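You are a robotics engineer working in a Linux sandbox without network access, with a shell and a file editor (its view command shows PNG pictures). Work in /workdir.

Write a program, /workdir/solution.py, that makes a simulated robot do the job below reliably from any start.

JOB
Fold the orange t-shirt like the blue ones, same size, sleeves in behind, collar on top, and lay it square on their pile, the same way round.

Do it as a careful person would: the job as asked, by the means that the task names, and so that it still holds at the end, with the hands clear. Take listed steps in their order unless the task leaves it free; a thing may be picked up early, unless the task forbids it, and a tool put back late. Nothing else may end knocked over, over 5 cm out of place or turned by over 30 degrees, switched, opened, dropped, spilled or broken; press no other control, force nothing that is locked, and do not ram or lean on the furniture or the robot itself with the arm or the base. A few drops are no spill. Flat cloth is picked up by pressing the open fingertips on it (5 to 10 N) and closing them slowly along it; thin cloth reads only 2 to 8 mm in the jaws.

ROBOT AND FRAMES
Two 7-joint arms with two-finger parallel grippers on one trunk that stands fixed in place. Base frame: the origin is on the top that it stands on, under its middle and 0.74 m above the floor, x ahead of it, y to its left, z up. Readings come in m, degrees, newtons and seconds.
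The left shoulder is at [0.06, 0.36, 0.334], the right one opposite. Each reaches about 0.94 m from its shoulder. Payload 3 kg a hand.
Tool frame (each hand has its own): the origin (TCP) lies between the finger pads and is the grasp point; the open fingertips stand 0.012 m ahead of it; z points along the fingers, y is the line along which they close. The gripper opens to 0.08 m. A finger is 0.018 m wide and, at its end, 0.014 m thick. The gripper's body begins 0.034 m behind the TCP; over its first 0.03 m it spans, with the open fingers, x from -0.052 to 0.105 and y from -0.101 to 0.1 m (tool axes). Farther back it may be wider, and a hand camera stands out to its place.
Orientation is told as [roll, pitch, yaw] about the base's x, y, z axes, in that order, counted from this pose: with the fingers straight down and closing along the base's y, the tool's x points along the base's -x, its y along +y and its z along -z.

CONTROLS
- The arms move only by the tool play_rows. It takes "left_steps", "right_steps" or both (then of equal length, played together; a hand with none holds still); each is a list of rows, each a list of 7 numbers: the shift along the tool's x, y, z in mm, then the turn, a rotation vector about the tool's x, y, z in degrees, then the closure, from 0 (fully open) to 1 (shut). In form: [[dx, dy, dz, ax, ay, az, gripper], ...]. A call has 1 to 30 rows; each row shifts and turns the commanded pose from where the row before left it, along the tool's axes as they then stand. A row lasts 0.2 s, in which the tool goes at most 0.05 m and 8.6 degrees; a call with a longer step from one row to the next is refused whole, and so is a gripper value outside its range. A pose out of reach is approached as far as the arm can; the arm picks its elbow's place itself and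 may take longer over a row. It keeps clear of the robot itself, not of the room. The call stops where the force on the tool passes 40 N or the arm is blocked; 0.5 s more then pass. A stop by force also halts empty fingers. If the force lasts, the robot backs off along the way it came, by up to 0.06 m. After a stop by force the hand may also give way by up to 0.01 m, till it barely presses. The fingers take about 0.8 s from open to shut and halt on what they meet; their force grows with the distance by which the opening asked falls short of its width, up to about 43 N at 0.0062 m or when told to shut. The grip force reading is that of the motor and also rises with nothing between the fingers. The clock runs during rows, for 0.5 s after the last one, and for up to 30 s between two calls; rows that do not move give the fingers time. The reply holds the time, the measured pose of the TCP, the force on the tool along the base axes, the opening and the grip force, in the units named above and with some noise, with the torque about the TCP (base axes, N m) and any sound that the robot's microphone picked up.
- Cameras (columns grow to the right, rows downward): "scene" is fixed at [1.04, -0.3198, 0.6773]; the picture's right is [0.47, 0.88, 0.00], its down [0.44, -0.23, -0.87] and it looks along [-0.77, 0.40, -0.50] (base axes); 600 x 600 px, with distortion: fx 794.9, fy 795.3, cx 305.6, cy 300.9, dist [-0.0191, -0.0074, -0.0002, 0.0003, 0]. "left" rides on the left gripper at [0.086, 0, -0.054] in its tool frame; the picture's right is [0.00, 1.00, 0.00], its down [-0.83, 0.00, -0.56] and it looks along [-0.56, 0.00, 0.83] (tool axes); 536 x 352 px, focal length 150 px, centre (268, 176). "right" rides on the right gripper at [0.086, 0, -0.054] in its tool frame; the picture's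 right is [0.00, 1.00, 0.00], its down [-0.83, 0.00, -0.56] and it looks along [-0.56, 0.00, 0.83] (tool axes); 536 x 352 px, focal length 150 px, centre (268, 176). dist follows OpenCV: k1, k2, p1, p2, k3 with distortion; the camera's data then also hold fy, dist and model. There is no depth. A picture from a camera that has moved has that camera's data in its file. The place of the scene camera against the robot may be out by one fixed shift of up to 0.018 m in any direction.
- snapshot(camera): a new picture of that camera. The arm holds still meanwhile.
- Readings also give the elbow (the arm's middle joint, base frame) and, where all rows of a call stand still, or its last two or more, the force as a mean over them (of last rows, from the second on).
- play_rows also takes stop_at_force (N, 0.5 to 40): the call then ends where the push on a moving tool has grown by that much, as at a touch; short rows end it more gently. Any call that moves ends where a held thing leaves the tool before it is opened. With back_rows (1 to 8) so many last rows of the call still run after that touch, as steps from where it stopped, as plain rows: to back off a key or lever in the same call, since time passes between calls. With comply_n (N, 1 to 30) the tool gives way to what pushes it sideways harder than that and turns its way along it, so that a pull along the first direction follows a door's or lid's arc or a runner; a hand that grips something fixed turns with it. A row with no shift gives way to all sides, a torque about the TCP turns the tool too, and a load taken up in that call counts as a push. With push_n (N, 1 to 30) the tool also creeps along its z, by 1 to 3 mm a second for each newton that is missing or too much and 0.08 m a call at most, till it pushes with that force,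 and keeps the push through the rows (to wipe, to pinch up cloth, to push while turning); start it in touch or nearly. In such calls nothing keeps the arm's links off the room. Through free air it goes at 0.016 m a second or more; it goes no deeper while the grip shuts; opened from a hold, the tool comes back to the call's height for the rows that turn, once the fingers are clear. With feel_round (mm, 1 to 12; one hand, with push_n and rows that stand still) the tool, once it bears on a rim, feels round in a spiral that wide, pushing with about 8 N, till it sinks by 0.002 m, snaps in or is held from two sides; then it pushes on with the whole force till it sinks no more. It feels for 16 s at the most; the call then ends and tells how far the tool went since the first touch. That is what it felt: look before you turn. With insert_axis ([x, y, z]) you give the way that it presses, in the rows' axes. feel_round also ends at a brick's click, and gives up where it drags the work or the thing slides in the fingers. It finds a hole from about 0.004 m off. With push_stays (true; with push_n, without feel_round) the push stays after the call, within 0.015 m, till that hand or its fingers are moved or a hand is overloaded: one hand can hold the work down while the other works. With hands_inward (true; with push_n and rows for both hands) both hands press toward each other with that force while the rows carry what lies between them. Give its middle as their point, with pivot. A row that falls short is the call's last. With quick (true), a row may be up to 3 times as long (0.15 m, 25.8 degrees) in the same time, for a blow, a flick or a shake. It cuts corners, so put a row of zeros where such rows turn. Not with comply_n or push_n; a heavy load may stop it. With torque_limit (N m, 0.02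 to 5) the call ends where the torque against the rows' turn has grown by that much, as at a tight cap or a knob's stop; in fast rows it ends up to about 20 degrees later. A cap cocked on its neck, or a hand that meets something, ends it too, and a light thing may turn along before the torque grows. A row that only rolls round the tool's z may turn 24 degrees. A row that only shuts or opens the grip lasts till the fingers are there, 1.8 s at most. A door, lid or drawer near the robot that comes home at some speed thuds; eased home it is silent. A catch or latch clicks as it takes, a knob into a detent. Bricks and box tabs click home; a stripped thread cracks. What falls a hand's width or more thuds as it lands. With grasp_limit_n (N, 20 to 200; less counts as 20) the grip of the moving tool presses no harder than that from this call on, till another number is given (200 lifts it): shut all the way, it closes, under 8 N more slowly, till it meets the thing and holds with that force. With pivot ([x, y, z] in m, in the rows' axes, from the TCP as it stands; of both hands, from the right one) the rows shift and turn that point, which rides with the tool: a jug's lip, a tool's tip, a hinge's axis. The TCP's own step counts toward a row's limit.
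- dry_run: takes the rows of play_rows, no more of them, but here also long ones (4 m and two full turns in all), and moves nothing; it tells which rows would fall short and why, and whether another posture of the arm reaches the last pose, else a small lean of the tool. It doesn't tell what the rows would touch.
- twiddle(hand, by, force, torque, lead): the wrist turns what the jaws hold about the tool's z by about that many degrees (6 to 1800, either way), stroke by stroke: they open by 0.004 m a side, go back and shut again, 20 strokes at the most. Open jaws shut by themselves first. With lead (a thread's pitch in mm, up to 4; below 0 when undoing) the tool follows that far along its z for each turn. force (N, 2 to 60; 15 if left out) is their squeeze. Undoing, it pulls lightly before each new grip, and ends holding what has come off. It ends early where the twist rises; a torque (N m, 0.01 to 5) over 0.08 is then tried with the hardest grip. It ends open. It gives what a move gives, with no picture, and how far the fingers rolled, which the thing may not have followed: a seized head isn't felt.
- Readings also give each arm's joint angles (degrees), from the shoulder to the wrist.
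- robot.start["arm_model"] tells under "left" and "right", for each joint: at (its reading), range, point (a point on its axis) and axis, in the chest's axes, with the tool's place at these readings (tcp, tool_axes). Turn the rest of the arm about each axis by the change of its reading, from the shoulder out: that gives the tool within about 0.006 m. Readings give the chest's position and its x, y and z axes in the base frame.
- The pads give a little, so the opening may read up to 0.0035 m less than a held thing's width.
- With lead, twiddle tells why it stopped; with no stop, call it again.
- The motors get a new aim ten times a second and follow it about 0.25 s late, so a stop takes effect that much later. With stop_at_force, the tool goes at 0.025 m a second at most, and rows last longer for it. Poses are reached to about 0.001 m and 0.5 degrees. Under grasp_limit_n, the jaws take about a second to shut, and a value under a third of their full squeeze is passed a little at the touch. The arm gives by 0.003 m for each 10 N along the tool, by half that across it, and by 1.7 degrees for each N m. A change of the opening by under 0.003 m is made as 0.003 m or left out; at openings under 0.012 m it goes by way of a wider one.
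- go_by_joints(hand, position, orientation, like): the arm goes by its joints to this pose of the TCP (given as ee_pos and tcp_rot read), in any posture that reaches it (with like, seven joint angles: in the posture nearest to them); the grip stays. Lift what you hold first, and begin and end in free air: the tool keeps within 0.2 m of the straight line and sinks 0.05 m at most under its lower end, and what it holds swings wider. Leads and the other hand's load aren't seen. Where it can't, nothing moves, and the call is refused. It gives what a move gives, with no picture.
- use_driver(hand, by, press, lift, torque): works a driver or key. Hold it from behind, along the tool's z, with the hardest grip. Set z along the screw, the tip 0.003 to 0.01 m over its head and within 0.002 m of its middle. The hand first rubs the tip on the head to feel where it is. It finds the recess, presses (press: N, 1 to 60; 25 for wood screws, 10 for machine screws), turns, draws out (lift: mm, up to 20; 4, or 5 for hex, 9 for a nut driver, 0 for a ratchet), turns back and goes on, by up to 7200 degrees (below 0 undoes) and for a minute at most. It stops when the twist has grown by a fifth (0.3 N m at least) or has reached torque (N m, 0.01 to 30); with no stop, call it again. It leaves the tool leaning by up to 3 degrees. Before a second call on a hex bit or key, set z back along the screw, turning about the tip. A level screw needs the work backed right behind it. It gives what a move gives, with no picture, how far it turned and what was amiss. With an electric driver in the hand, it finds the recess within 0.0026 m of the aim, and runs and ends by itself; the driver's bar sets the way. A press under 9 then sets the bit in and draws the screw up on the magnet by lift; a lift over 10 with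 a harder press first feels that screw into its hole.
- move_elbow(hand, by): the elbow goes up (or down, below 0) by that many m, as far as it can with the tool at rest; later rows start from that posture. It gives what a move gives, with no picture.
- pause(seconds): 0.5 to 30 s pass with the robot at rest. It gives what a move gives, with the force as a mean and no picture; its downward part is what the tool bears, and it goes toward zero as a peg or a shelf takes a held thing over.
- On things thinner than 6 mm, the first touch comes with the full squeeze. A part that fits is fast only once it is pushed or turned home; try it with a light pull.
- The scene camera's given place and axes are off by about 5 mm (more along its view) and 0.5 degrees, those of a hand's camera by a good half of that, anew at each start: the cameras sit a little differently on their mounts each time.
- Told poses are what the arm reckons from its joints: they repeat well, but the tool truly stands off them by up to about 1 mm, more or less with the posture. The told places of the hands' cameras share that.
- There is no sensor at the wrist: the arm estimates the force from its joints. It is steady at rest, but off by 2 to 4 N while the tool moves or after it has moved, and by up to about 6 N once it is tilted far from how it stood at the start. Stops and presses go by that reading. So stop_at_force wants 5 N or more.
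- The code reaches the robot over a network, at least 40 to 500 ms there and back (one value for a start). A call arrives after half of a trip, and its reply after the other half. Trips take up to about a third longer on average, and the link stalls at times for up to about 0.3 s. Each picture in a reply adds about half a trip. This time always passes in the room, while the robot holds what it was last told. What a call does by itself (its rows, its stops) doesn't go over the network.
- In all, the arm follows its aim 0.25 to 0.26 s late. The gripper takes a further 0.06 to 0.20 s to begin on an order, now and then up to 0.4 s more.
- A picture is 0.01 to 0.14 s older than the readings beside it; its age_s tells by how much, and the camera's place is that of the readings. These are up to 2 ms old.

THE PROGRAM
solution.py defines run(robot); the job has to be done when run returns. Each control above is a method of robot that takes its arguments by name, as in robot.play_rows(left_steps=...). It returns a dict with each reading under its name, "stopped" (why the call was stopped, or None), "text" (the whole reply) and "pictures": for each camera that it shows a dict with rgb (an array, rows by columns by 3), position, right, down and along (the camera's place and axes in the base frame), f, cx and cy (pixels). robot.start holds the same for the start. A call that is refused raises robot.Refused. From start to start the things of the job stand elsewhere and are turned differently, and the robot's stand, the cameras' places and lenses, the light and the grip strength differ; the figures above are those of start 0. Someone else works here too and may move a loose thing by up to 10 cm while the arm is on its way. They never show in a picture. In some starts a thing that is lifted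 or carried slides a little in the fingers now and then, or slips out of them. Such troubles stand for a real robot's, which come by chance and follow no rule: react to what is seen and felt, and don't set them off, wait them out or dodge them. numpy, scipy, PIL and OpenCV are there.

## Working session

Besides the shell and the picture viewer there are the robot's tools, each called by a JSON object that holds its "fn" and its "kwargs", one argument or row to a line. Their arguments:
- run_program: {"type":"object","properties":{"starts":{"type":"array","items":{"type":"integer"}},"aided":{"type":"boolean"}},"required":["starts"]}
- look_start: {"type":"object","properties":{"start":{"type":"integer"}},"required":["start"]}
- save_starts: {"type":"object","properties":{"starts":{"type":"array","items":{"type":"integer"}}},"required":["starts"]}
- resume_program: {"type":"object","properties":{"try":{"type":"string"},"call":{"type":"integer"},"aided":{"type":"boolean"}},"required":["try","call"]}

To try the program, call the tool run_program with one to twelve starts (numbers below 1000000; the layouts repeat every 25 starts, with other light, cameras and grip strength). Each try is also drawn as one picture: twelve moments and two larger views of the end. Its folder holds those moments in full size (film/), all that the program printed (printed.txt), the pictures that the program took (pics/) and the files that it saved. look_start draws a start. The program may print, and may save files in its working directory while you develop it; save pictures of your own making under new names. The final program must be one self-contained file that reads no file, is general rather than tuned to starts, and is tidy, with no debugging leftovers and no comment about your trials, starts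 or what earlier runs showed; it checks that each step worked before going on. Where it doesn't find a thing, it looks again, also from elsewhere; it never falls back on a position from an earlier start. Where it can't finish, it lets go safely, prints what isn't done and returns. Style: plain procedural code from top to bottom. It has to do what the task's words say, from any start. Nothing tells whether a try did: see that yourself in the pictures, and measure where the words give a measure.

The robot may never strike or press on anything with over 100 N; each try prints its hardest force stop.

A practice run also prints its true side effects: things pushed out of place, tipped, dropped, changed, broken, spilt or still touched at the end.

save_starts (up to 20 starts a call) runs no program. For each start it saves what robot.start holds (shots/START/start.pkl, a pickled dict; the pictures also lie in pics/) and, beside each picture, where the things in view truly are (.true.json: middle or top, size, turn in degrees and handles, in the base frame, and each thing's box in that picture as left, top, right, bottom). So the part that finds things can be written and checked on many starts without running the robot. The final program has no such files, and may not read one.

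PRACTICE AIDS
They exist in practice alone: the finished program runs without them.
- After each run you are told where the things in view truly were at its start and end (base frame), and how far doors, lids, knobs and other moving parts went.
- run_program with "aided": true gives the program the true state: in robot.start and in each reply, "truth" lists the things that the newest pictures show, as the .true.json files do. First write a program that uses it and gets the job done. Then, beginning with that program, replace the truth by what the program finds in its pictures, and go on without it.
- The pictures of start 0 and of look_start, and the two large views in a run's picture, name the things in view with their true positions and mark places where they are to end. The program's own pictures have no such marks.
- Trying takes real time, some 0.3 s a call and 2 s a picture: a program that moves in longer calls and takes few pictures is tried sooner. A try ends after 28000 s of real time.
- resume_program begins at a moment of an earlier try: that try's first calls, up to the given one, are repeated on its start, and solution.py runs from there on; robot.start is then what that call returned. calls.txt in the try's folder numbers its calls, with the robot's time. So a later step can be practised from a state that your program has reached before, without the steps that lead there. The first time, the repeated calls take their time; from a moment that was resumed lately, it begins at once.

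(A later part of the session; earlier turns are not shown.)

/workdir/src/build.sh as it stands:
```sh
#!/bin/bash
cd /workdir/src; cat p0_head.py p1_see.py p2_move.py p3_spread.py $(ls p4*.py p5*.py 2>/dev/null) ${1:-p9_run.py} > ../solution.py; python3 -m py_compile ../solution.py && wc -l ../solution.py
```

```bash
cd /workdir && cat build.sh && cat src/p0_head.py src/p1_see.py
```

```text
cat: build.sh: No such file or directory
```

```bash
cd /workdir && cat src/p2_move.py
```

```text
# ---------------------------------------------------------------- moving the arms
# A pose is [x, y, z, yaw, lean toward x, lean toward y, closure]; a stage holds a pose for one or both hands.

def on_table(along, across):
    """Base coordinates of a place along the table from the robot, and across it from the front edge."""
    return place(world["table"], (across, along))


def closure(opening):
    return 1 - opening / 0.08


def axes(pose):
    lean = Rotation.from_rotvec([-pose[5], pose[4], 0], degrees=True)
    return (lean * Rotation.from_euler("z", pose[3], degrees=True)).as_matrix() @ DOWN


def take_measured_pose(hand):
    turn = Rotation.from_euler("xyz", world["reply"][hand + "_tcp_rot"], degrees=True)
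    up = turn.apply([0, 0, 1])
    lean = unit(heading(up)) * np.degrees(np.arccos(min(up[2], 1.0)))
    yaw = heading((Rotation.from_rotvec([lean[1], -lean[0], 0], degrees=True) * turn).apply([1, 0, 0]))
    world[hand] = np.r_[world["reply"][hand + "_ee_pos"], wrap(yaw, world[hand][3]), lean, world[hand][6]]


def arm_shape(hand, pose):
    """The span from shoulder to wrist, and how far the elbow stands behind the shoulder, across the table."""
    fingers = axes(pose)[:, 2]
    flange = pose[:3] - 0.207 * fingers - SHOULDER[hand]
    out = np.r_[unit(heading(flange)), 0]
    offset = out - (out @ fingers) * fingers
    wrist = flange - 0.088 * offset / np.linalg.norm(offset)
    span = np.linalg.norm(wrist)
    bend = np.arccos(np.clip((0.3266 ** 2 + span ** 2 - 0.3928 ** 2) / (2 * 0.3266 * span), -1, 1))
    elbow = 0.3266 * np.sin(np.arctan2(wrist @ out, wrist[2]) - bend) * out[:2]
    return span, elbow @ unit(world["table"][2])


def room(hand, pose):
    """How far the arm is from being folded up or stretched, and the left elbow from the wall behind it."""
    span, behind = arm_shape(hand, pose)
    return min(span - 0.25, 0.70 - span, 0.09 - behind if hand == "left" else 1)


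def lowest(pose, opening=0.055):
    """The lowest height of the TCP at which neither fingers nor hand bear on the table or the pile."""
    tips = [(x, y, 0.012) for x in (-0.009, 0.009) for y in np.linspace(-1, 1, 5) * (opening / 2 + 0.016)]
    parts = np.vstack([tips, UNDERSIDE]) @ axes(pose).T
    over_pile = off_pile(pose[:2] + parts[:, :2]) < 0.012 if "pile" in world else 0
    return np.max(PILE_TOP * over_pile - parts[:, 2]) + 0.0015


def reaching(hand, xy, z, yaw, grip=1, lean=(0, 0)):
    """The pose at this place, clear of the pile, that leans no more than the arm needs."""
    out = np.asarray(xy) - SHOULDER[hand][:2]
    way = unit(heading(out)) * (1 if np.linalg.norm(out) < 0.6 else -1)
    poses = [np.r_[xy, z, yaw, lean + more * way, grip] for more in range(0, 52, 2)]
    pose = next((pose for pose in poses if room(hand, pose) >= 0), max(poses, key=lambda pose: room(hand, pose)))
    return changed(pose, z=max(z, lowest(pose) + 0.006))


def changed(pose, xy=None, z=None, grip=None):
    return np.r_[pose[:2] if xy is None else xy, pose[2] if z is None else z, pose[3:6], pose[6] if grip is None else grip]


def as_rows(path):
    steps = {}
    for hand in path[0]:
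        poses = [world[hand]] + [stage[hand] for stage in path]
        steps[hand + "_steps"] = [
            np.r_[1000 * axes(old).T @ (new - old)[:3], Rotation.from_matrix(axes(old).T @ axes(new)).as_rotvec(degrees=True),
                  np.clip(new[6], 0, 1)].tolist() for old, new in zip(poses, poses[1:])]
    return steps


def divide(stages, step):
    """The stages cut into rows, and the number of the stage that each row belongs to."""
    now = {hand: world[hand] for hand in HANDS if any(hand in stage for stage in stages)}
    path, owners = [], []
    for number, stage in enumerate(stages):
        change = {hand: stage.get(hand, now[hand]) - now[hand] for hand in now}
        count = max(max(np.linalg.norm(c[:3]) / step, (abs(c[3]) + np.linalg.norm(c[4:6])) / 8.4) for c in change.values())
        count = max(1, int(np.ceil(count)))
        path += [{hand: now[hand] + change[hand] * (k + 1) / count for hand in now} for k in range(count)]
        owners += [number] * count
        now = path[-1]
    return path, owners


def in_reach(stages):
    path = divide(stages, 0.2)[0]
    path = path[(len(path) - 1) % 2::2] if len(path) > 30 else path
    try:
        text = world["robot"].dry_run(**as_rows(path[:30]))["text"]
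    except world["robot"].Refused:
        return False
    log("dry", text[:230])  # DEBUG
    return "fall short" not in text


def safe_rows(path):
    """How many of these rows may be played in one go without the left elbow nearing the wall."""
    if "left" not in path[0]:
        return len(path)
    across = unit(world["table"][2])
    swivel = (world["reply"]["left_elbow"] - SHOULDER["left"])[:2] @ across - arm_shape("left", world["left"])[1]
    behind = [arm_shape("left", stage["left"])[1] + max(swivel, 0) for stage in [world] + path]
    for count in range(len(path)):
        if behind[count + 1] > max(0.175, behind[0]):
            return count
        if count >= 4 and behind[count + 1] > max(0.125, behind[count]):
            return count
    return len(path)


def move(stages, step=0.045):
    """Go through the stages in straight lines, as nearly as the arms can; tell whether the last was reached."""
    robot, raised = world["robot"], False
    while stages:
        path, owners = divide(stages, step)
        count = safe_rows(path[:30])
        if count == 0 and not raised and arm_shape("left", world["left"])[0] > 0.26:
            world["reply"], raised = robot.move_elbow(hand="left", by=0.2), True
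            log("ELBOW", world["reply"]["left_elbow"], world["reply"]["left_joint angles"])  # DEBUG
            continue
        if count == 0:
            log("SKIP stage for elbow")  # DEBUG
            stages = stages[1:]
            if not stages:
                return False
            continue
        reply = world["reply"] = robot.play_rows(**as_rows(path[:count]))
        world.update(path[count - 1])
        log("move t", reply["clock"], *[(h[0], reply[h + "_ee_pos"], np.round(world[h][3:6]).tolist(), reply[h + "_wrist_force"], reply[h + "_opening"]) for h in path[0]], "elb %.2f/%.2f" % (reply["left_elbow"][1] - reply["left_elbow"][0], 0.3 + 1.414 * arm_shape("left", world["left"])[1]), [l for l in reply["text"].split("\n") if not l.startswith(("left_", "right_", "chest", "clock", "left joints", "right joints", "hardest", "stops so"))])  # DEBUG
        astray = max(np.linalg.norm(reply[hand + "_ee_pos"] - world[hand][:3]) for hand in path[0])
        if reply["stopped"] or "out of reach" in reply["text"] or astray > 0.012:
            for hand in path[0]:
                take_measured_pose(hand)
            last = min(range(count), key=lambda k: sum(np.linalg.norm((path[k][h] - world[h])[:3]) for h in path[0]))
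            stages = stages[owners[last] + 1:]
            if not stages or max(np.linalg.norm(reply[hand + "_wrist_force"]) for hand in HANDS) > 25:
                return False
        else:
            stages = stages[owners[count]:] if count < len(path) else []
    return True


def rise(height=0.12):
    return {hand: changed(world[hand], z=height) for hand in HANDS if world[hand][2] < height}


def photo(hand):
    picture = dict(world["robot"].snapshot(camera=hand)["pictures"][hand])
    picture["opening"] = world["reply"][hand + "_opening"]
    world["n"] = world.get("n", 0) + 1  # DEBUG
    pickle.dump({"pic": picture, "table": world["table"], "pile": world.get("pile")}, open("v%03d_%s_%s.pkl" % (world["n"], hand, world.get("tag", "")), "wb"))  # DEBUG
    log("photo", world["n"], hand, world.get("tag", ""))  # DEBUG
    return picture


def aside(hand):
    """A pose in which the hand is out of the other's way and view."""
    if hand == "left":
        return reaching("left", on_table(0.74, 0.29), 0.33, world["table"][2] - 225, 0)
    return reaching("right", on_table(0.15, 0.05), 0.25, world["table"][2] - 45, 0)


def look(hand, xy, height):
    """A picture from this height straight above xy, or from as near to that as the arm gets."""
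    yaw = world["table"][2] - (0 if hand == "right" else 225)
    for share in np.linspace(0, 1, 11):
        spot = xy + share * (on_table(0.35, 0.15) - xy)
        pose = np.r_[spot + 0.062 * unit(yaw), height - 0.08, yaw, 20 * unit(yaw), 0]
        if room(hand, pose) >= 0:
            break
    move([stage for stage in (rise(), {"left": aside("left"), "right": aside("right"), hand: pose}) if stage])
    return photo(hand)


def look_at_pile():
    """Find the pile anew; tell whether it was found."""
    spots = [world["pile"]["frame"][:2]] if "pile" in world else []
    for spot in spots + [on_table(along, 0.25) for along in (0.55, 0.7, 0.4)]:
        for _ in range(2):
            picture = look("left", spot, 0.4)
            pile = find_pile(picture)
            if pile and np.linalg.norm(pile["frame"][:2] - spot) < 0.08:
                world["pile"] = pile
                log("pile", pile["frame"], pile["length"], pile["width"])  # DEBUG
                return True
            rgb, seen = redraw(picture, PILE_TOP)
            blue = largest(is_blue(rgb) & seen)
            if area(blue) < 0.003:
                break
            spot = GRID[blue].mean(0)
    return False


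def look_at_shirt(spot, height=0.5, thickness=0.004):
    """The shirt seen whole from above: first from over spot, then from elsewhere; None if it is not found."""
    for spot in [spot] + [on_table(along, 0.22) for along in (0.3, 0.5, 0.15)]:
        for _ in range(2):
            shirt = find_shirt(look("right", spot, height), thickness)
            if shirt is None:
                break
            if shirt["whole"]:
                return shirt
            spot, height = GRID[shirt["mask"]].mean(0), 0.53
    return None


# ---------------------------------------------------------------- touching the cloth

def touch_poses(hand, spots, yaw, opening, leans=(0, 10, -10, 20)):
    """The poses, best first, in which both fingertips would bear on the table or both on top of the pile."""
    found = []
    for (rank, xy), turn, lean in itertools.product(enumerate(spots), (0, 20, -20), leans):
        pose = np.r_[xy, 0, yaw + turn, lean * unit(yaw + turn), closure(opening)]
        pose[2] = lowest(pose, opening)
        on_top = off_pile(xy + np.outer([1, -1], unit(yaw + turn + 90)) * (opening / 2 + 0.007)).max() < -0.008
        if pose[2] - PILE_TOP * on_top > 0.017 or local(world["table"], xy)[0] < 0.008 or np.linalg.norm(xy) < 0.08:
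            continue
        if min(room(hand, pose), room(hand, changed(pose, z=0.11))) > -0.004:
            found.append((rank + abs(turn) / 15 + abs(lean) / 12, pose))
    return [pose for _, pose in sorted(found, key=lambda entry: entry[0])]


def come_over(options):
    """Bring the hands over the first of their touch poses that the arms can reach together, and give these."""
    pairs = sorted(itertools.product(*(enumerate(poses) for poses in options.values())), key=lambda pair: sum(k for k, _ in pair))
    pairs = [dict(zip(options, (pose for _, pose in pair))) for pair in pairs]
    pairs = [pair for pair in pairs if len(pair) == 1 or wrists_apart(pair) > 0.178]
    if not pairs:
        return None
    idle = {hand: aside(hand) for hand in HANDS if hand not in options}
    move([{**idle, **{hand: reaching(hand, pose[:2], 0.17, pose[3], pose[6], pose[4:6]) for hand, pose in pairs[0].items()}}])
    for low in pairs[:12]:
        over = {hand: changed(pose, z=pose[2] + 0.09) for hand, pose in low.items()}
        if in_reach([over, low]):
            return low if move([over]) else None
    return None


def wrists_apart(stage):
    left, right = (stage[hand][:3] - 0.22 * axes(stage[hand])[:, 2] for hand in HANDS)
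    return np.linalg.norm((left - right)[:2])


def press(low, force, thickness):
    """Sink in small steps till each hand bears on the cloth with this force or is at its lowest."""
    move([{hand: changed(pose, z=pose[2] + thickness + above) for hand, pose in low.items()} for above in (0.035, 0.02, 0.01)])
    free = {hand: world["reply"][hand + "_wrist_force"][2] for hand in low}
    left_to_go = {hand: world["reply"][hand + "_ee_pos"][2] - pose[2] for hand, pose in low.items()}
    sink = {hand: left_to_go[hand] - thickness for hand in low}
    while sink:
        move([{hand: changed(world[hand], z=world[hand][2] - by) for hand, by in sink.items()}], step=0.005)
        left_to_go = {hand: left_to_go[hand] - by for hand, by in sink.items()}
        sink = {hand: min(0.002, rest) for hand, rest in left_to_go.items()
                if rest > 0.0005 and world["reply"][hand + "_wrist_force"][2] - free[hand] < force}
        if world["reply"]["stopped"]:
            sink = {hand: by for hand, by in sink.items() if hand + " hand" not in world["reply"]["text"]}


def holding(hands):
    return all(world["reply"][hand + "_opening"] > 0.0009 for hand in hands)


def let_go(opening=0.05):
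    shut = [hand for hand in HANDS if world[hand][6] > closure(opening)]
    if shut:
        move([{hand: changed(world[hand], grip=closure(opening)) for hand in shut}])


def still_there(shirt, low):
    """Whether the hands over their spots see the cloth as it was seen before."""
    for hand, pose in low.items():
        rgb, seen = redraw(photo(hand), surface(GRID) + 0.006)
        near = seen & (np.linalg.norm(GRID - pose[:2], axis=-1) < 0.045)
        now, before = is_orange(rgb) & near, shirt["mask"] & near
        log("still there", hand, float((now & before).sum() / max(1, (now | before).sum())))  # DEBUG
        if (now & before).sum() < 0.5 * (now | before).sum():
            return False
    return True


def pinch(low, thickness=0.003):
    """Pick up the cloth under the hands; where one gets none, let go again and tell so."""
    press(low, 4.0, thickness)
    for _ in range(3):
        if move([{hand: changed(world[hand], grip=1) for hand in low}]):
            break
        move([{hand: changed(world[hand], z=world[hand][2] + 0.001, grip=closure(0.03)) for hand in low}])
    if holding(low) and all(world["reply"][hand + "_opening"] < 0.025 for hand in low):
        return True
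    let_go()
    return False


def slide(low, ways, thickness):
    """Press the open hands on the cloth and push it along their ways (hand: list of (xy, yaw))."""
    press(low, 3.0, thickness)
    stages = [{hand: np.r_[xy, world[hand][2], yaw, world[hand][4:]] for hand, (xy, yaw) in zip(ways, goals)}
              for goals in zip(*ways.values())]
    move(stages, step=0.02)


def both(middle, along, gap, z, splay=(0, 0)):
    """A stage with the shut hands gap apart round middle; along is the heading from the right to the left."""
    stage = {"left": reaching("left", middle + gap / 2 * unit(along), z, along - 180, 1, splay[0] * unit(along)),
             "right": reaching("right", middle - gap / 2 * unit(along), z, along, 1, -splay[1] * unit(along))}
    while wrists_apart(stage) < 0.178:
        stage["right"][4:6] -= unit(along)
    return stage


def carry(frame, gap, way, splay=(0, 0), step=0.035):
    """Take both hands along a way of points (a, z) on the axis of a frame, the left hand on the frame's right."""
    points = np.vstack([along_path(way, step - 0.001), way[-1]])[1:]
    return move([both(place(frame, (a, 0)), frame[2] - 90, gap, z, splay) for a, z in points], step=0.045)
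```

```bash
cd /workdir && cat src/p3_spread.py src/p4_fold.py src/p9_run.py
```

```text
# ---------------------------------------------------------------- spreading the shirt

def free_lane(reach, across):
    """How far along the table a thing may lie that reaches so far toward the pile at these places across it."""
    for along in np.arange(0.33, 0.1, -0.005):
        if min(off_pile(on_table(along + more, a)) for a in across for more in (reach / 2, reach)) > 0:
            break
    return along


def hands_for(first, second):
    """The two places as (right hand's, left hand's), or None if the arms would have to cross."""
    for right, left in ((first, second), (second, first)):
        if 8 < heading(left - right) < 165 and np.linalg.norm(left - right) > 0.2:
            return right, left
    return None


def choose_corners(shirt, flat, held):
    """Pairs of corners to lift the shirt by, best first, each with the kind of hold that it gives."""
    rim, across = outline(shirt["mask"]), world["table"][2]
    choices = []
    if flat is not None:
        ab = local(flat, rim)
        hem = {side: rim[np.argmax(side * ab[:, 1] - ab[:, 0])] for side in (1, -1)}
        facing = flat[2] if shirt["print"] is not None else flat[2] + 180
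        if abs(wrap(facing - across)) < 45:
            side = 1 if abs(wrap(flat[2] - across)) < 90 else -1
            choices.append((3, hem[side], rim[np.argmax(side * ab[:, 1] + 0.6 * ab[:, 0])], "side"))
        choices.append((2, hem[1], hem[-1], "hem"))
    for first, second in itertools.combinations(corners(shirt["mask"]), 2):
        score = hem_score(shirt, first, second)
        if held is not None and local(world["table"], (first + second) / 2)[0] < held:
            score -= 0.3
        if score > 0.66 and area(shirt["mask"]) > 0.05:
            choices.append((1 + score, first, second, "hem"))
        choices.append((np.linalg.norm(second - first), first, second, "tips"))
    choices.sort(key=lambda choice: -choice[0])
    log("choices", *[np.r_[c[0], c[1], c[2]] for c in choices[:3]])  # DEBUG
    return [(*hands_for(first, second), hold) for _, first, second, hold in choices if hands_for(first, second)]


def corner_poses(shirt, right, left, inset):
    options = {}
    for hand, corner, other in (("left", left, right), ("right", right, left)):
        spots = [pinch_spot(shirt["mask"], corner, other, inset + more) for more in (0, 0.01, 0.02)]
        options[hand] = touch_poses(hand, spots, heading(left - right) - 180 * (hand == "left"), 0.055)
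    return options


def push_into_the_open(shirt):
    """Slide the shirt toward the place where both hands get at it best."""
    depth = depth_in(shirt["mask"]) - 1 * (off_pile(GRID) < 0.06)
    spot = GRID[np.unravel_index(np.argmax(depth), depth.shape)]
    shift = on_table(free_lane(0.18, (0.05, 0.15, 0.25)), 0.17) - GRID[shirt["mask"]].mean(0)
    shift *= min(1, 0.12 / np.linalg.norm(shift))
    low = come_over({"right": touch_poses("right", [spot], 90, 0.06, (0,))})
    if low:
        slide(low, {"right": [(spot + shift, low["right"][3])]}, 0.016)


def stretch(middle, along, gap, z):
    """Draw the hands apart till the cloth between them is just taut; give their distance."""
    def pull():
        return (np.array(world["reply"]["right_wrist_force"]) - world["reply"]["left_wrist_force"])[:2] @ unit(along)

    slack = np.clip(pull(), -2, 2)
    while gap < 0.5 and holding(HANDS):
        gap += 0.016
        if not move([both(middle, along, gap, z)]):
            break
        log("pull", gap, pull() - slack)  # DEBUG
        if pull() - slack > 6:
            return gap - 0.008
    return gap


def lay_out(hold):
    """Lift what the hands hold, pull it taut and trail it across the table to the front edge.

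    Held by two tips, the shirt only needs to show its lower end, which is laid beside the pile.
    """
    across = world["table"][2]
    gap = max(0.2, np.linalg.norm((world["left"] - world["right"])[:2]) - 0.005)
    middle, high = on_table(0.3, 0.2), 0.46 if hold == "hem" else 0.41
    move([rise(0.13), both(middle, across - 90, gap, high)])
    gap = stretch(middle, across - 90, gap, high)
    if hold == "tips":
        lane = max(free_lane(0.21, (0.1, 0.15, 0.2, 0.25)), gap / 2 + 0.01)
        way = [(0.31, 0.39), (0.27, 0.335), (0.15, 0.23), (0.045, 0.13), (0.06, 0.07)]
    else:
        lane = max(free_lane(0.26, (0.3, 0.35, 0.4)), 0.295, gap / 2 + 0.13)
        way = [(0.455, 0.45), (0.395, 0.39), (0.22, 0.205), (0.035, 0.021)]
    frame = np.r_[on_table(lane, 0), across]
    log("lane", float(lane), hold)  # DEBUG
    move([both(place(frame, (way[0][0], 0)), across - 90, gap, way[0][1])])
    carry(frame, gap, way)
    let_go()


def spread():
    """Lay the shirt flat on its front with the hem at the table's edge; give what is seen and its frame."""
    held, inset, pushed = None, 0.021, False
    for _ in range(10):
        world["tag"] = "spread"  # DEBUG
        shirt = look_at_shirt(on_table(0.29, 0.23))
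        if shirt is None:
            return None
        frame, agreed = fit_flat(shirt["mask"])
        log("shirt", area(shirt["mask"]), shirt["print"], frame, float(agreed))  # DEBUG
        flat = frame if agreed > 0.8 else None
        if flat is not None and shirt["print"] is None and abs(wrap(frame[2] - world["table"][2])) < 20:
            return shirt, frame
        if world.get("lays", 0) >= LAYS: return None  # DEBUG
        for right, left, hold in choose_corners(shirt, flat, held)[:5 if pushed else 1]:
            low = come_over(corner_poses(shirt, right, left, inset))
            log("spots", right, left, hold, low)  # DEBUG
            if low:
                break
        else:
            push_into_the_open(shirt)
            pushed = True
            continue
        world["tag"] = "raw_hover"  # DEBUG
        if not still_there(shirt, low):
            continue
        if pinch(low):
            lay_out(hold)
            held, inset, pushed = None if hold == "hem" else 0.1, 0.021, False
            world["lays"] = world.get("lays", 0) + 1  # DEBUG
        else:
            inset += 0.01
    return None


# ---------------------------------------------------------------- folding

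def sleeve_tip(mask, frame, side):
    """The place (a, b) of the shirt's outermost point on this side, above its waist."""
    ab = local(frame, outline(mask))
    ab = ab[ab[:, 0] > 0.18]
    return ab[np.argmax(side * ab[:, 1])]


def side_poses(mask, frame, side):
    """Touch poses for the left hand on the sleeve's end and the right one on the hem's corner."""
    tip, sleeve, hem = sleeve_tip(mask, frame, side), [], []
    for inset in (0.02, 0.03, 0.04, 0.05):
        b = tip[1] - side * inset
        sleeve.append((np.mean(span(mask, frame, b, 0.2, 0.42)), b))
    for inset in (0.013, 0.023, 0.033):
        b = side * (side_at(mask, frame, 0.035, side) - inset)
        hem.append((span(mask, frame, b - side * 0.015, -0.04, 0.1)[0] + 0.025, b))
    sleeve, hem = ([place(frame, ab) for ab in spots if np.isfinite(ab).all()] for spots in (sleeve, hem))
    return {"left": touch_poses("left", sleeve, frame[2] - 180, 0.04), "right": touch_poses("right", hem, frame[2], 0.04)}


def fold_side(shirt, frame, side, line):
    """Turn sleeve and side over onto the back, about a line this far from the shirt's middle."""
    low = come_over(side_poses(shirt["mask"], frame, side))
    log("side", side, line, low)  # DEBUG
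    if low is None or not pinch(low):
        return False
    stages = []
    for turn in np.linspace(0, np.pi, 11)[1:]:
        stage = {}
        for hand, pose in low.items():
            a, b = local(frame, pose[:2])
            radius = side * b - line - SIDE_SHORT
            z = pose[2] + (0.021 - pose[2]) * turn / np.pi + 0.8 * radius * np.sin(turn)
            stage[hand] = reaching(hand, place(frame, (a, b - side * radius * (1 - np.cos(turn)))), z, pose[3])
        stages.append(stage)
    move(stages)
    held = holding(HANDS)
    let_go(0.04)
    return held


def draw_in(frame, line, by):
    """Slide the shirt toward the robot with both hands on its folded side."""
    spots = {"left": place(frame, (0.28, 0.04 - line)), "right": place(frame, (0.085, 0.04 - line))}
    low = come_over({"left": touch_poses("left", [spots["left"]], frame[2] - 180, 0.04),
                     "right": touch_poses("right", [spots["right"]], frame[2], 0.04)})
    if low:
        shift = by * unit(world["table"][2] + 90)
        slide(low, {hand: [(pose[:2] + shift, pose[3])] for hand, pose in low.items()}, 0.005)


def fold_sides(shirt, frame):
    """Fold both sides in to the pile's width, the near one first; give what is seen then, or None."""
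    line = world["pile"]["width"] / 2
    if not fold_side(shirt, frame, -1, line):
        return None
    for _ in range(3):
        world["tag"] = "near"  # DEBUG
        shirt = look_at_shirt(place(frame, (0.21, 0)), 0.45)
        if shirt is None:
            return None
        frame, agreed = fit_flat(shirt["mask"], [frame[2]], (1,))
        near = [side_at(shirt["mask"], frame, a, -1) for a in (0.04, 0.12, 0.2, 0.28, 0.36)]
        lane = local(world["table"], place(frame, (0.2, 0)))[1]
        wanted = max(0.16, min(free_lane(0.2, (0.02, 0.06)), free_lane(0.15, (0.1, 0.2, 0.3, 0.4))))
        log("near edge", np.array(near), frame, float(agreed), "lane", lane, float(wanted))  # DEBUG
        options = side_poses(shirt["mask"], frame, 1)
        if lane < wanted + 0.02 and all(options.values()):
            break
        draw_in(frame, line, max(lane - wanted, 0.025))
    if not fold_side(shirt, frame, 1, (3 * line - np.mean(near)) / 2):
        return None
    world["tag"] = "strip"  # DEBUG
    return look_at_shirt(place(frame, (0.21, 0)), 0.45, 0.008)


def end_poses(mask, frame, width, inset, opening):
    """Touch poses for both hands on the corners at the low end of a frame's axis, which lies amid the cloth."""
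    options = {}
    for hand, side in zip(HANDS, (1, -1) if 0 < wrap(frame[2] - 90) else (-1, 1)):
        b = side * max(0.066, width / 2 - 0.022)
        spot = place(frame, (span(mask, frame, b, -0.26, 0)[0] + inset, b))
        yaw = wrap(frame[2] - 90) % 180 - 180 * (hand == "left")
        options[hand] = [pose for pose in touch_poses(hand, [spot], yaw, opening, (-6, -3, -9, 0, -12)) if pose[3] == yaw]
    return options


def grasp_frame():
    """The frame between the hands, with the left one on its right, their distance and their outward leans."""
    line = (world["left"] - world["right"])[:2]
    splay = world["left"][4:6] @ unit(heading(line)), -world["right"][4:6] @ unit(heading(line))
    return np.r_[(world["left"] + world["right"])[:2] / 2, heading(line) + 90], np.linalg.norm(line), splay


def fold_in_half(strip):
    """Bring the hem up to the shoulders; give what is seen then, or None."""
    frame, length, width = box(strip["mask"], world["table"][2])
    log("strip", frame, length, width, area(strip["mask"]) / length / width, np.array([[side_at(strip["mask"], frame, a, s) for a in (-0.18, -0.1, 0, 0.08, 0.15)] for s in (-1, 1)]))  # DEBUG
    low = come_over(end_poses(strip["mask"], frame, width, 0.003, 0.05))
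    log("half", low)  # DEBUG
    if low is None or not pinch(low, 0.005):
        return None
    hem, gap, splay = grasp_frame()
    hem[2] = frame[2]
    carry(hem, gap, [(0, 0.02), (-0.01, 0.1), (-0.02, 0.2)], splay)
    world["tag"] = "raw_up"  # DEBUG
    rgb, seen = redraw(photo("left"), 0.008)
    cloth = largest(is_orange(rgb) & seen & (np.abs(local(hem, GRID)[..., 1]) < 0.15))
    if not holding(HANDS) or not cloth.any():
        carry(hem, gap, [(-0.02, 0.2), (0, 0.04)], splay)
        let_go()
        return None
    top = local(hem, GRID[cloth])[:, 0].max()
    end = top - max(0.04, 2 * world["pile"]["length"] - length + HALF_SHORT)
    log("top", top, end)  # DEBUG
    carry(hem, gap, [(-0.02, 0.2), (end - 0.19, 0.185), (end - 0.09, 0.125), (end - 0.025, 0.065), (end, 0.035)], splay, 0.03)
    let_go(0.04)
    world["tag"] = "packet"  # DEBUG
    return look_at_shirt(place(hem, (top - 0.11, 0)), 0.38, 0.015)


def turn_packet(packet):
    """Slide and turn the packet till its folded end lies ready for both hands; give what is seen and its frame."""
    frame = box(packet["mask"], world["table"][2])[0]
    goal = np.r_[on_table(0.3, 0.16), world["table"][2] - 165]
    while off_pile(goal[:2]) < 0.165 and local(world["table"], goal[:2])[1] > 0.15:
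        goal[:2] += 0.005 * unit(world["table"][2] + 90)
    for _ in range(3):
        turn = wrap(goal[2] - frame[2], -90)
        log("packet", frame, box(packet["mask"], frame[2])[1:], "goal", goal, turn)  # DEBUG
        if abs(turn) < 30 and np.linalg.norm(frame[:2] - goal[:2]) < 0.04:
            return packet, frame
        yaw = wrap(2 * (frame[2] + 90), 2 * (140 - turn / 2)) / 2
        low = come_over({"right": touch_poses("right", [frame[:2]], yaw, 0.08, (0,))[:1]})
        if low is None:
            return None
        slide(low, {"right": [(goal[:2], low["right"][3]), (goal[:2], low["right"][3] + turn)]}, 0.016)
        world["tag"] = "turned"  # DEBUG
        packet = look_at_shirt(goal[:2], 0.38, 0.015)
        if packet is None:
            return None
        frame = box(packet["mask"], frame[2] + 0.88 * turn)[0]
    return None


def stack(packet, frame):
    """Lift the packet by its folded end and lay it on the pile, collar first, so that it turns face up."""
    low = come_over(end_poses(packet["mask"], frame, box(packet["mask"], frame[2])[2], 0.007, 0.06))
    log("stack", low)  # DEBUG
    if low is None or not pinch(low, 0.009):
        return False
    fold, gap, splay = grasp_frame()
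    gap += 0.004
    carry(fold, gap, [(0, 0.02), (0, 0.08), (-0.05, 0.17), (-0.05, 0.31)], splay, 0.045)
    pile = world["pile"]["frame"].copy()
    pile[2] = wrap(pile[2], world["table"][2])
    way = np.array([(0.125, 0.27), (0.12, 0.225), (0.085, 0.18), (-0.055, 0.055), (-0.092, 0.03)]) + [0, PILE_TOP]
    move([both(place(pile, (way[0, 0], 0)), pile[2] - 90, gap, way[0, 1], splay)])
    world["tag"] = "raw_hang"; photo("left")  # DEBUG
    carry(pile, gap, way, splay)
    let_go(0.04)
    return True


def begin(robot):
    """Take stock of the hands, the table and the pile; tell whether both of these were found."""
    world.clear()
    world.update(robot=robot, reply=robot.start, table=np.array([0.0, 0.0, 135.0]))
    if "left_ee_pos" not in robot.start: world["reply"] = robot.pause(seconds=0.5)  # DEBUG
    for hand, yaw in zip(HANDS, (-90, 90)):
        world[hand] = np.r_[0, 0, 0, yaw, 0, 0, max(0, closure(world["reply"][hand + "_opening"]))]
        take_measured_pose(hand)
    world["table"] = np.r_[0.388 * unit(-45), 135]
    table = find_table(look("right", on_table(0.29, 0.23), 0.5))
    log("table", table)
    world["table"] = table
    return look_at_pile()


LAYS = 4
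SIDE_SHORT = 0.007
HALF_SHORT = 0.025
def run(robot):
    begin(robot)
    flat = spread()
    strip = flat and fold_sides(*flat)
    packet = strip and fold_in_half(strip)
    turned = packet and turn_packet(packet)
    if turned and stack(*turned):
        world["tag"] = "end"
        end = find_shirt(look("left", world["pile"]["frame"][:2], 0.4), 0.012)
        f, l, w = box(end["mask"], world["pile"]["frame"][2])
        log("END", local(world["pile"]["frame"], f[:2]), f[2] - world["pile"]["frame"][2], l, w)
```

```bash
cd /workdir && ls; ls src dev; cat src/build.sh; cat src/p0_head.py src/p1_see.py
```

```text
__pycache__
dev
my
pics
runs
shots
solution.py
src
start0
dev:
col.py
e1.py
e10.py
e11.py
e12.py
e13.py
e14.py
e15.py
e16.py
e17.py
e18.py
e19.py
e2.py
e20.py
e21.py
e22.py
e3.py
e4.py
e5.py
e6.py
e7.py
e8.py
e9.py
fr.py
ik.py
layouts.py
lib0.py
lib1.py
place.py
sheet.py
show.py
viz.py

src:
build.sh
p0_head.py
p1_see.py
p2_move.py
p3_spread.py
p4_fold.py
p9_run.py
t_fit.py
t_see.py
#!/bin/bash
cd /workdir/src; cat p0_head.py p1_see.py p2_move.py p3_spread.py $(ls p4*.py p5*.py 2>/dev/null) ${1:-p9_run.py} > ../solution.py; python3 -m py_compile ../solution.py && wc -l ../solution.py
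"""Spread the orange t-shirt, fold it like the blue ones and lay it on their pile.

Lengths are in metres, angles in degrees. A heading is a direction on the table, counted from the
base's x axis. A place on the shirt is (a, b): a from the hem toward the collar, b to the right.
"""
import itertools
import pickle  # DEBUG

import cv2
import numpy as np
from scipy import ndimage, optimize
from scipy.spatial.transform import Rotation

HANDS = ("left", "right")
SHOULDER = {"left": np.array([0.06, 0.36, 0.334]), "right": np.array([0.06, -0.36, 0.334])}
DOWN = np.diag([-1.0, 1.0, -1.0])
PILE_TOP = 0.042

# The underside of a hand in its tool frame, without the fingers: the body and the camera.
UNDERSIDE = np.array([(x, y, -0.034) for x in (-0.05, 0, 0.035) for y in np.linspace(-0.1, 0.1, 7)]
                     + [(x, y, -0.034) for x in (0.07, 0.107) for y in (-0.03, 0.03)])

# Half the outline of the flat shirt, without its sleeve.
HALF_WIDTH, LENGTH = 0.158, 0.43
BODY = np.array([(0, 0), (0, HALF_WIDTH), (0.25, HALF_WIDTH), (0.39, 0.13), (LENGTH, 0.047), (0.415, 0)])

# Pictures are redrawn as maps of the table with square cells.
CELL = 0.002
CORNER = np.array([-0.1, -0.4])
GRID = np.stack(np.meshgrid(np.arange(-0.1, 0.95, CELL), np.arange(-0.4, 0.75, CELL), indexing="ij"), -1)

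world = {}              # the robot, its last reply, the commanded poses, the table and the pile


def log(*words):  # DEBUG
    with open("log.txt", "a") as f:  # DEBUG
        print(*[np.round(w, 3).tolist() if isinstance(w, (np.ndarray, float)) else w for w in words], file=f)  # DEBUG
# DEBUG
# DEBUG
# ---------------------------------------------------------------- plane geometry

def unit(angle):
    return np.array([np.cos(np.radians(angle)), np.sin(np.radians(angle))])


def heading(vector):
    return float(np.degrees(np.arctan2(vector[1], vector[0])))


def wrap(angle, near=0.0):
    return (angle - near + 180) % 360 - 180 + near


def place(frame, ab):
    """Base coordinates of points (a, b) in a frame (x, y, heading)."""
    ab = np.asarray(ab, float)
    return np.asarray(frame[:2]) + ab[..., :1] * unit(frame[2]) + ab[..., 1:] * unit(frame[2] - 90)


def local(frame, xy):
    """The reverse of place."""
    d = np.asarray(xy, float) - frame[:2]
    return np.stack([d @ unit(frame[2]), d @ unit(frame[2] - 90)], -1)


def along_path(points, spacing=0.005):
    points = np.asarray(points, float)
    run = np.r_[0, np.cumsum(np.linalg.norm(np.diff(points, axis=0), axis=1))]
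    steps = np.arange(0, run[-1], spacing)
    return np.stack([np.interp(steps, run, points[:, k]) for k in (0, 1)], -1)


def mirrored(half):
    return np.vstack([half, half[::-1] * [1, -1]])


# ---------------------------------------------------------------- pictures as maps

def sample(image, xy):
    cells = (np.asarray(xy, float) - CORNER) / CELL
    return ndimage.map_coordinates(image, np.moveaxis(cells, -1, 0), output=float, order=1, mode="nearest")


def depth_in(mask):
    """Distance to the mask's border: positive inside it, negative outside."""
    inside, outside = (cv2.distanceTransform(m.astype(np.uint8), cv2.DIST_L2, 5) for m in (mask, ~mask))
    return CELL * np.where(mask, inside - 0.5, 0.5 - outside)


def outline(mask):
    contours = cv2.findContours(mask.astype(np.uint8), cv2.RETR_EXTERNAL, cv2.CHAIN_APPROX_NONE)[0]
    return CORNER + CELL * max(contours, key=cv2.contourArea)[:, 0, ::-1]


def area(mask):
    return mask.sum() * CELL ** 2


def largest(mask):
    labels, count = ndimage.label(ndimage.binary_opening(mask, iterations=1))
    if not count:
        return np.zeros_like(mask)
    return ndimage.binary_fill_holes(labels == 1 + np.argmax(np.bincount(labels.ravel())[1:]))


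def redraw(picture, height):
    """A hand camera's picture as a map of a surface at this height, and where that map is good."""
    rays = np.dstack([GRID, np.broadcast_to(height, GRID.shape[:2])]) - picture["position"]
    ahead = np.maximum(rays @ picture["along"], 1e-3)
    column = picture["cx"] + picture["f"] * (rays @ picture["right"]) / ahead
    row = picture["cy"] + picture["f"] * (rays @ picture["down"]) / ahead
    rgb = cv2.remap(np.float32(picture["rgb"]), np.float32(column), np.float32(row), cv2.INTER_LINEAR)
    aside, low = np.abs(column - picture["cx"]) / picture["f"], (row - picture["cy"]) / picture["f"]
    clear_of_fingers = (low < 0.26) | ((aside < 4.1 * picture["opening"]) & (low < 0.78))
    seen = clear_of_fingers & (row > 1) & (column > 1) & (column < picture["rgb"].shape[1] - 2)
    return cv2.GaussianBlur(rgb, (0, 0), 0.7), seen


def excess(rgb, first, second):
    return (rgb[..., first] - rgb[..., second]) / (rgb[..., first] + rgb[..., second] + 1)


def is_orange(rgb):
    return (excess(rgb, 0, 1) > 0.14) & (excess(rgb, 0, 2) > 0.3)


def is_blue(rgb):
    return (excess(rgb, 2, 0) > 0.16) & (excess(rgb, 2, 1) > 0.04)


def box(mask, near):
    """The frame at the middle of the mask's rectangle, headed nearest to near; its length and width."""
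    middle, sides, turn = cv2.minAreaRect(np.float32(outline(mask) * 1000))
    quarters = round((near - turn) / 90)
    length, width = np.roll(sides, quarters) / 1000 + CELL
    return np.array([middle[0] / 1000, middle[1] / 1000, turn + 90 * quarters]), length, width


# ---------------------------------------------------------------- finding things

def find_table(picture):
    """The frame on the table's front edge that is nearest to the robot, headed across the table."""
    rgb, seen = redraw(picture, 0.0)
    grey = rgb.sum(-1)
    grain = cv2.GaussianBlur(np.abs(grey - cv2.GaussianBlur(grey, (0, 0), 4)), (0, 0), 2) / (grey + 1)
    green = excess(rgb, 1, 0)
    ground = seen & ~ndimage.binary_dilation(is_orange(rgb) | is_blue(rgb), iterations=10)
    along, across = np.arange(-0.3, 0.6, 0.01), np.arange(0.004, 0.03, 0.004)

    def contrast(edge):
        frame = np.r_[edge[0] * unit(edge[1]), edge[1] + 180]
        inner, outer = (place(frame, np.stack(np.meshgrid(side * across, along), -1)) for side in (1, -1))
        good = (sample(ground, inner) > 0.9) & (sample(ground, outer) > 0.9)
        step = sample(green, inner) - sample(green, outer) + sample(grain, outer) - sample(grain, inner)
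        return np.sum(np.clip(step, -0.08, 0.08) * good) / good.size

    rough = max(itertools.product(np.arange(0.25, 0.55, 0.02), range(-70, -19, 5)), key=contrast)
    fine = max(itertools.product(rough[0] + np.arange(-0.02, 0.021, 0.003), rough[1] + np.arange(-4, 4.1)), key=contrast)
    if contrast(fine) < 0.015:
        return None
    return np.r_[fine[0] * unit(fine[1]), fine[1] + 180]


def find_pile(picture):
    """The pile's frame, headed toward its collar, with its length and width; None if not seen whole."""
    rgb, seen = redraw(picture, PILE_TOP - 0.004)
    mask = largest(is_blue(rgb) & seen)
    if area(mask) < 0.02 or (ndimage.binary_dilation(mask, iterations=2) & ~seen).any():
        return None
    frame, length, width = box(mask, 0)
    if width > length:
        frame, length, width = box(mask, frame[2] + 90)
    rim = local(frame, outline(mask))
    shade = np.log(rgb.sum(-1) + 1)
    lines = np.abs(cv2.GaussianBlur(shade, (0, 0), 1) - cv2.GaussianBlur(shade, (0, 0), 3))
    inner = (depth_in(mask) > 0.016)
    ab = local(frame, GRID)
    signs = []
    for end in (1, -1):
        reach = [(end * rim[np.abs(np.abs(rim[:, 1]) - b) < 0.008, 0]).max() for b in (0, width / 4)]
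        collar = inner & (end * ab[..., 0] > length / 2 - 0.075) & (np.abs(ab[..., 1]) < width / 3)
        signs.append((reach[1] - reach[0]) / 0.006 + np.log(lines[collar].mean()) / 0.4)
        log("pile end", reach[1] - reach[0], lines[collar].mean() * 100)  # DEBUG
    if signs[1] > signs[0]:
        frame[2] += 180
    return {"frame": frame, "length": length + 0.008, "width": width + 0.003}


def off_pile(xy):
    """Distance from the pile's outline: positive outside it, negative on top of it."""
    pile = world["pile"]
    beyond = np.abs(local(pile["frame"], xy)) - [pile["length"] / 2, pile["width"] / 2]
    return np.linalg.norm(np.maximum(beyond, 0), axis=-1) + np.minimum(beyond.max(-1), 0)


def surface(xy):
    """Height of what a cloth lies on: the table, or the pile with the slope that cloth takes round it."""
    return PILE_TOP * np.clip(1 - off_pile(xy) / 0.03, 0, 1)


def find_shirt(picture, thickness):
    """The shirt's mask and the middle of its white print, if that shows; None if no shirt is seen."""
    rgb, seen = redraw(picture, surface(GRID) + thickness)
    orange = is_orange(rgb) & seen & (GRID[..., 0] > -0.04)
    mask = largest(ndimage.binary_closing(orange, iterations=2))
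    if area(mask) < 0.008:
        return None
    pale = (rgb[..., 2] > 0.62 * rgb[..., 0]) & (rgb[..., 0] > 0.8 * np.median(rgb[mask & orange, 0]))
    white = pale & (depth_in(mask) > 0.008)
    return {"mask": mask, "print": GRID[white].mean(0) if area(white) > 0.0003 else None, "seen": seen,
            "whole": not (ndimage.binary_dilation(mask, iterations=2) & ~seen).any()}


def fit_flat(mask, turns=range(15, 375, 30), sides=(1, -1)):
    """The frame of the flat shirt that fits the mask best, and the share of its outline that agrees.

    Only the given sides of the shirt are taken to lie open.
    """
    depth = depth_in(mask)
    half = np.vstack([along_path([BODY[0], BODY[1], (0.2, HALF_WIDTH)]), along_path(BODY[3:])])
    edges = np.vstack([(half if side in sides else half[half[:, 1] < 0.06]) * [1, side] for side in (1, -1)])
    armholes = np.vstack([along_path(BODY[2:4]) * [1, side] for side in sides])

    def misfit(x):
        return np.r_[sample(depth, place(x[:3], edges * x[3:])),
                     np.minimum(sample(depth, place(x[:3], armholes * x[3:])), 0), 0.2 * (x[3:] - 1)]

    middle = GRID[mask].mean(0)
    bounds = ([-2, -2, -720, 0.9, 0.9], [2, 2, 720, 1.03, 1.03])
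    starts = [np.r_[place(np.r_[middle, turn], (-0.21, -0.04 * sum(sides))), turn, 0.97, 0.98] for turn in turns]
    fits = [optimize.least_squares(misfit, start, bounds=bounds, loss="soft_l1", f_scale=0.004,
                                   x_scale=[1, 1, 300, 3, 3], max_nfev=25) for start in starts]
    best = min(fits, key=lambda fit: fit.cost)
    log("flat fit", best.x, float(np.mean(np.abs(best.fun[:len(edges)]) < 0.012)), best.cost * 1000)  # DEBUG
    return np.r_[best.x[:2], best.x[2] % 360], np.mean(np.abs(best.fun[:len(edges)]) < 0.012)


def corners(mask):
    hull = cv2.convexHull(np.float32(outline(mask) * 1000))
    return cv2.approxPolyDP(hull, 8, True)[:, 0].astype(float) / 1000


def hem_score(shirt, first, second):
    """How much the edge between two corners looks like the hem: straight, with the body behind it."""
    width = np.linalg.norm(second - first)
    marks = [] if shirt["print"] is None else [np.linalg.norm(shirt["print"] - c) for c in (first, second)]
    if not 0.22 < width < 0.35 or min(marks, default=1) < 0.21:
        return 0.0
    ab = np.stack(np.meshgrid(np.arange(-0.05, 0.18, 0.005), np.arange(-0.23, 0.23, 0.005)), -1)
    model = (ab[..., 0] > 0) & (np.abs(ab[..., 1]) < width / 2)
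    best = 0.0
    for side, skew in itertools.product((90, -90), (-0.5, -0.25, 0, 0.25, 0.5)):
        frame = np.r_[(first + second) / 2, heading(second - first) + side]
        cloth = sample(shirt["mask"], place(frame, ab + ab[..., :1] * [0, skew])) > 0.5
        best = max(best, (cloth & model).sum() / (cloth | model).sum())
    return best


def pinch_spot(mask, corner, other, inset):
    """Where to close on a corner: a little toward the other one, on the cloth's edge or amid a narrow tip."""
    frame = np.r_[place(np.r_[corner, heading(other - corner)], (inset, 0)), heading(other - corner) + 90]
    low, high = np.nan_to_num(span(mask, frame, 0, -0.045, 0.046))
    shift = (low + high) / 2
    if high > 0.044 and low > -0.03:
        shift = low + inset / 5
    if low < -0.044 and high < 0.03:
        shift = high - inset / 5
    return place(frame, (shift, 0))


def span(mask, frame, b, low, high):
    """From where to where the cloth reaches along the line b of a frame, between a = low and a = high."""
    a = np.arange(low, high, 0.001)
    cloth = a[sample(mask, place(frame, np.c_[a, np.full_like(a, b)])) > 0.5]
    return (cloth[0], cloth[-1]) if len(cloth) else (np.nan, np.nan)


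def side_at(mask, frame, a, side):
    """How far the cloth reaches out to this side (1 right, -1 left) of a frame at the place a."""
    return span(mask, np.r_[place(frame, (a, 0)), frame[2] - 90 * side], 0, -0.05, 0.3)[1]
```

```bash
cd /workdir && cat dev/sheet.py; cat dev/layouts.py; ls runs | tail -12
```

```text
import sys,os,re
sys.path.insert(0,'/workdir/dev')
from viz import *
# usage: sheet.py run tagregex res [maxcols] [starts...]  -> my/a.png ; one row per start; table frame (up = away from edge, right = +u)
run,rx,res=sys.argv[1],sys.argv[2],float(sys.argv[3]); mc=int(sys.argv[4]) if len(sys.argv)>4 else 4
u0,u1,v0,v1=[float(x) for x in os.environ.get('WIN','0.0,0.66,-0.43,0.15').split(',')]
dirs=[f'/workdir/runs/{run}_start{s}' for s in sys.argv[5:]] or sorted(glob.glob(f'/workdir/runs/{run}_start*'),key=lambda d:int(d.split('start')[-1]))
ims=[]
for d in dirs:
    fs=[f for f in sorted(glob.glob(d+'/v*.pkl')) if re.search(rx,os.path.basename(f))]
    sel=os.environ.get('SEL')
    if sel: fs=eval('fs[%s]'%sel)
    row=[]
    for f in fs:
        p=load(f); w=int((u1-u0)/res)
        if 'raw' in f or 'scene' in f:
            im=p['rgb'][...,::-1]; im=cv2.resize(im,(w,int(w*im.shape[0]/im.shape[1])),interpolation=cv2.INTER_AREA)
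        else:
            O=(u0+u1)/2*unit(45); im=frame(p,O,135,v0,v1,(u1-u0)/2,res,float(os.environ.get('Z',0.004)),0)
            for gu in np.arange(np.ceil(u0/0.1)*0.1,u1,0.1):
                for gv in np.arange(np.ceil(v0/0.1)*0.1,v1,0.1):
                    cv2.drawMarker(im,(int(round((gu-u0)/res)),int(round((v1-gv)/res))),(255,255,255),cv2.MARKER_CROSS,5,1)
        im=np.ascontiguousarray(im); cv2.putText(im,d.split('_')[-1][5:]+' '+os.path.basename(f)[1:-4],(4,14),0,0.45,(255,255,255),1); row.append(im)
    if not os.environ.get('FLOW') and row:
        while len(row)%mc: row.append(np.zeros_like(row[0]))
    ims+=row
cv2.imwrite('/workdir/my/a.png',tile(ims,mc))
LAYOUTS = {0: ([0.247, -0.043], [0.373, 0.261], 66.0), 1: ([0.253, 0.049], [0.495, 0.166], 50.0), 2: ([0.292, 0.068], [0.539, 0.322], 72.0), 3: ([0.282, 0.07], [0.506, 0.346], 69.0), 4: ([0.372, 0.044], [0.542, 0.295], 17.0), 5: ([0.332, 0.093], [0.565, 0.317], 17.0), 6: ([0.302, 0.087], [0.498, 0.292], 39.0), 7: ([0.428, 0.144], [0.665, 0.395], 38.0), 8: ([0.27, -0.017], [0.356, 0.254], 35.0), 9: ([0.291, 0.047], [0.535, 0.321], 71.0), 10: ([0.379, 0.113], [0.531, 0.388], 56.0), 11: ([0.268, -0.036], [0.481, 0.207], 46.0), 12: ([0.221, 0.063], [0.464, 0.347], 20.0), 13: ([0.424, 0.089], [0.619, 0.354], 40.0), 14: ([0.375, 0.05], [0.59, 0.297], 45.0), 15: ([0.331, 0.115], [0.529, 0.412], 72.0), 16: ([0.363, 0.163], [0.578, 0.286], 81.0), 17: ([0.31, 0.085], [0.537, 0.408], 16.0), 18: ([0.204, 0.0], [0.472, 0.183], 42.0), 19: ([0.315, 0.08], [0.542, 0.285], 49.0), 20: ([0.304, -0.027], [0.515, 0.321], 52.0), 21: ([0.247, 0.047], [0.45, 0.21], 61.0), 22: ([0.275, -0.012], [0.449, 0.184], 65.0), 23: ([0.278, 0.087], [0.525, 0.366], 49.0), 24: ([0.335, 0.102], [0.562, 0.275], 57.0)}
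029_start10
029_start13
029_start14
029_start15
029_start17
029_start7
030_start0
030_start1
030_start12
030_start18
030_start4
030_start8
```

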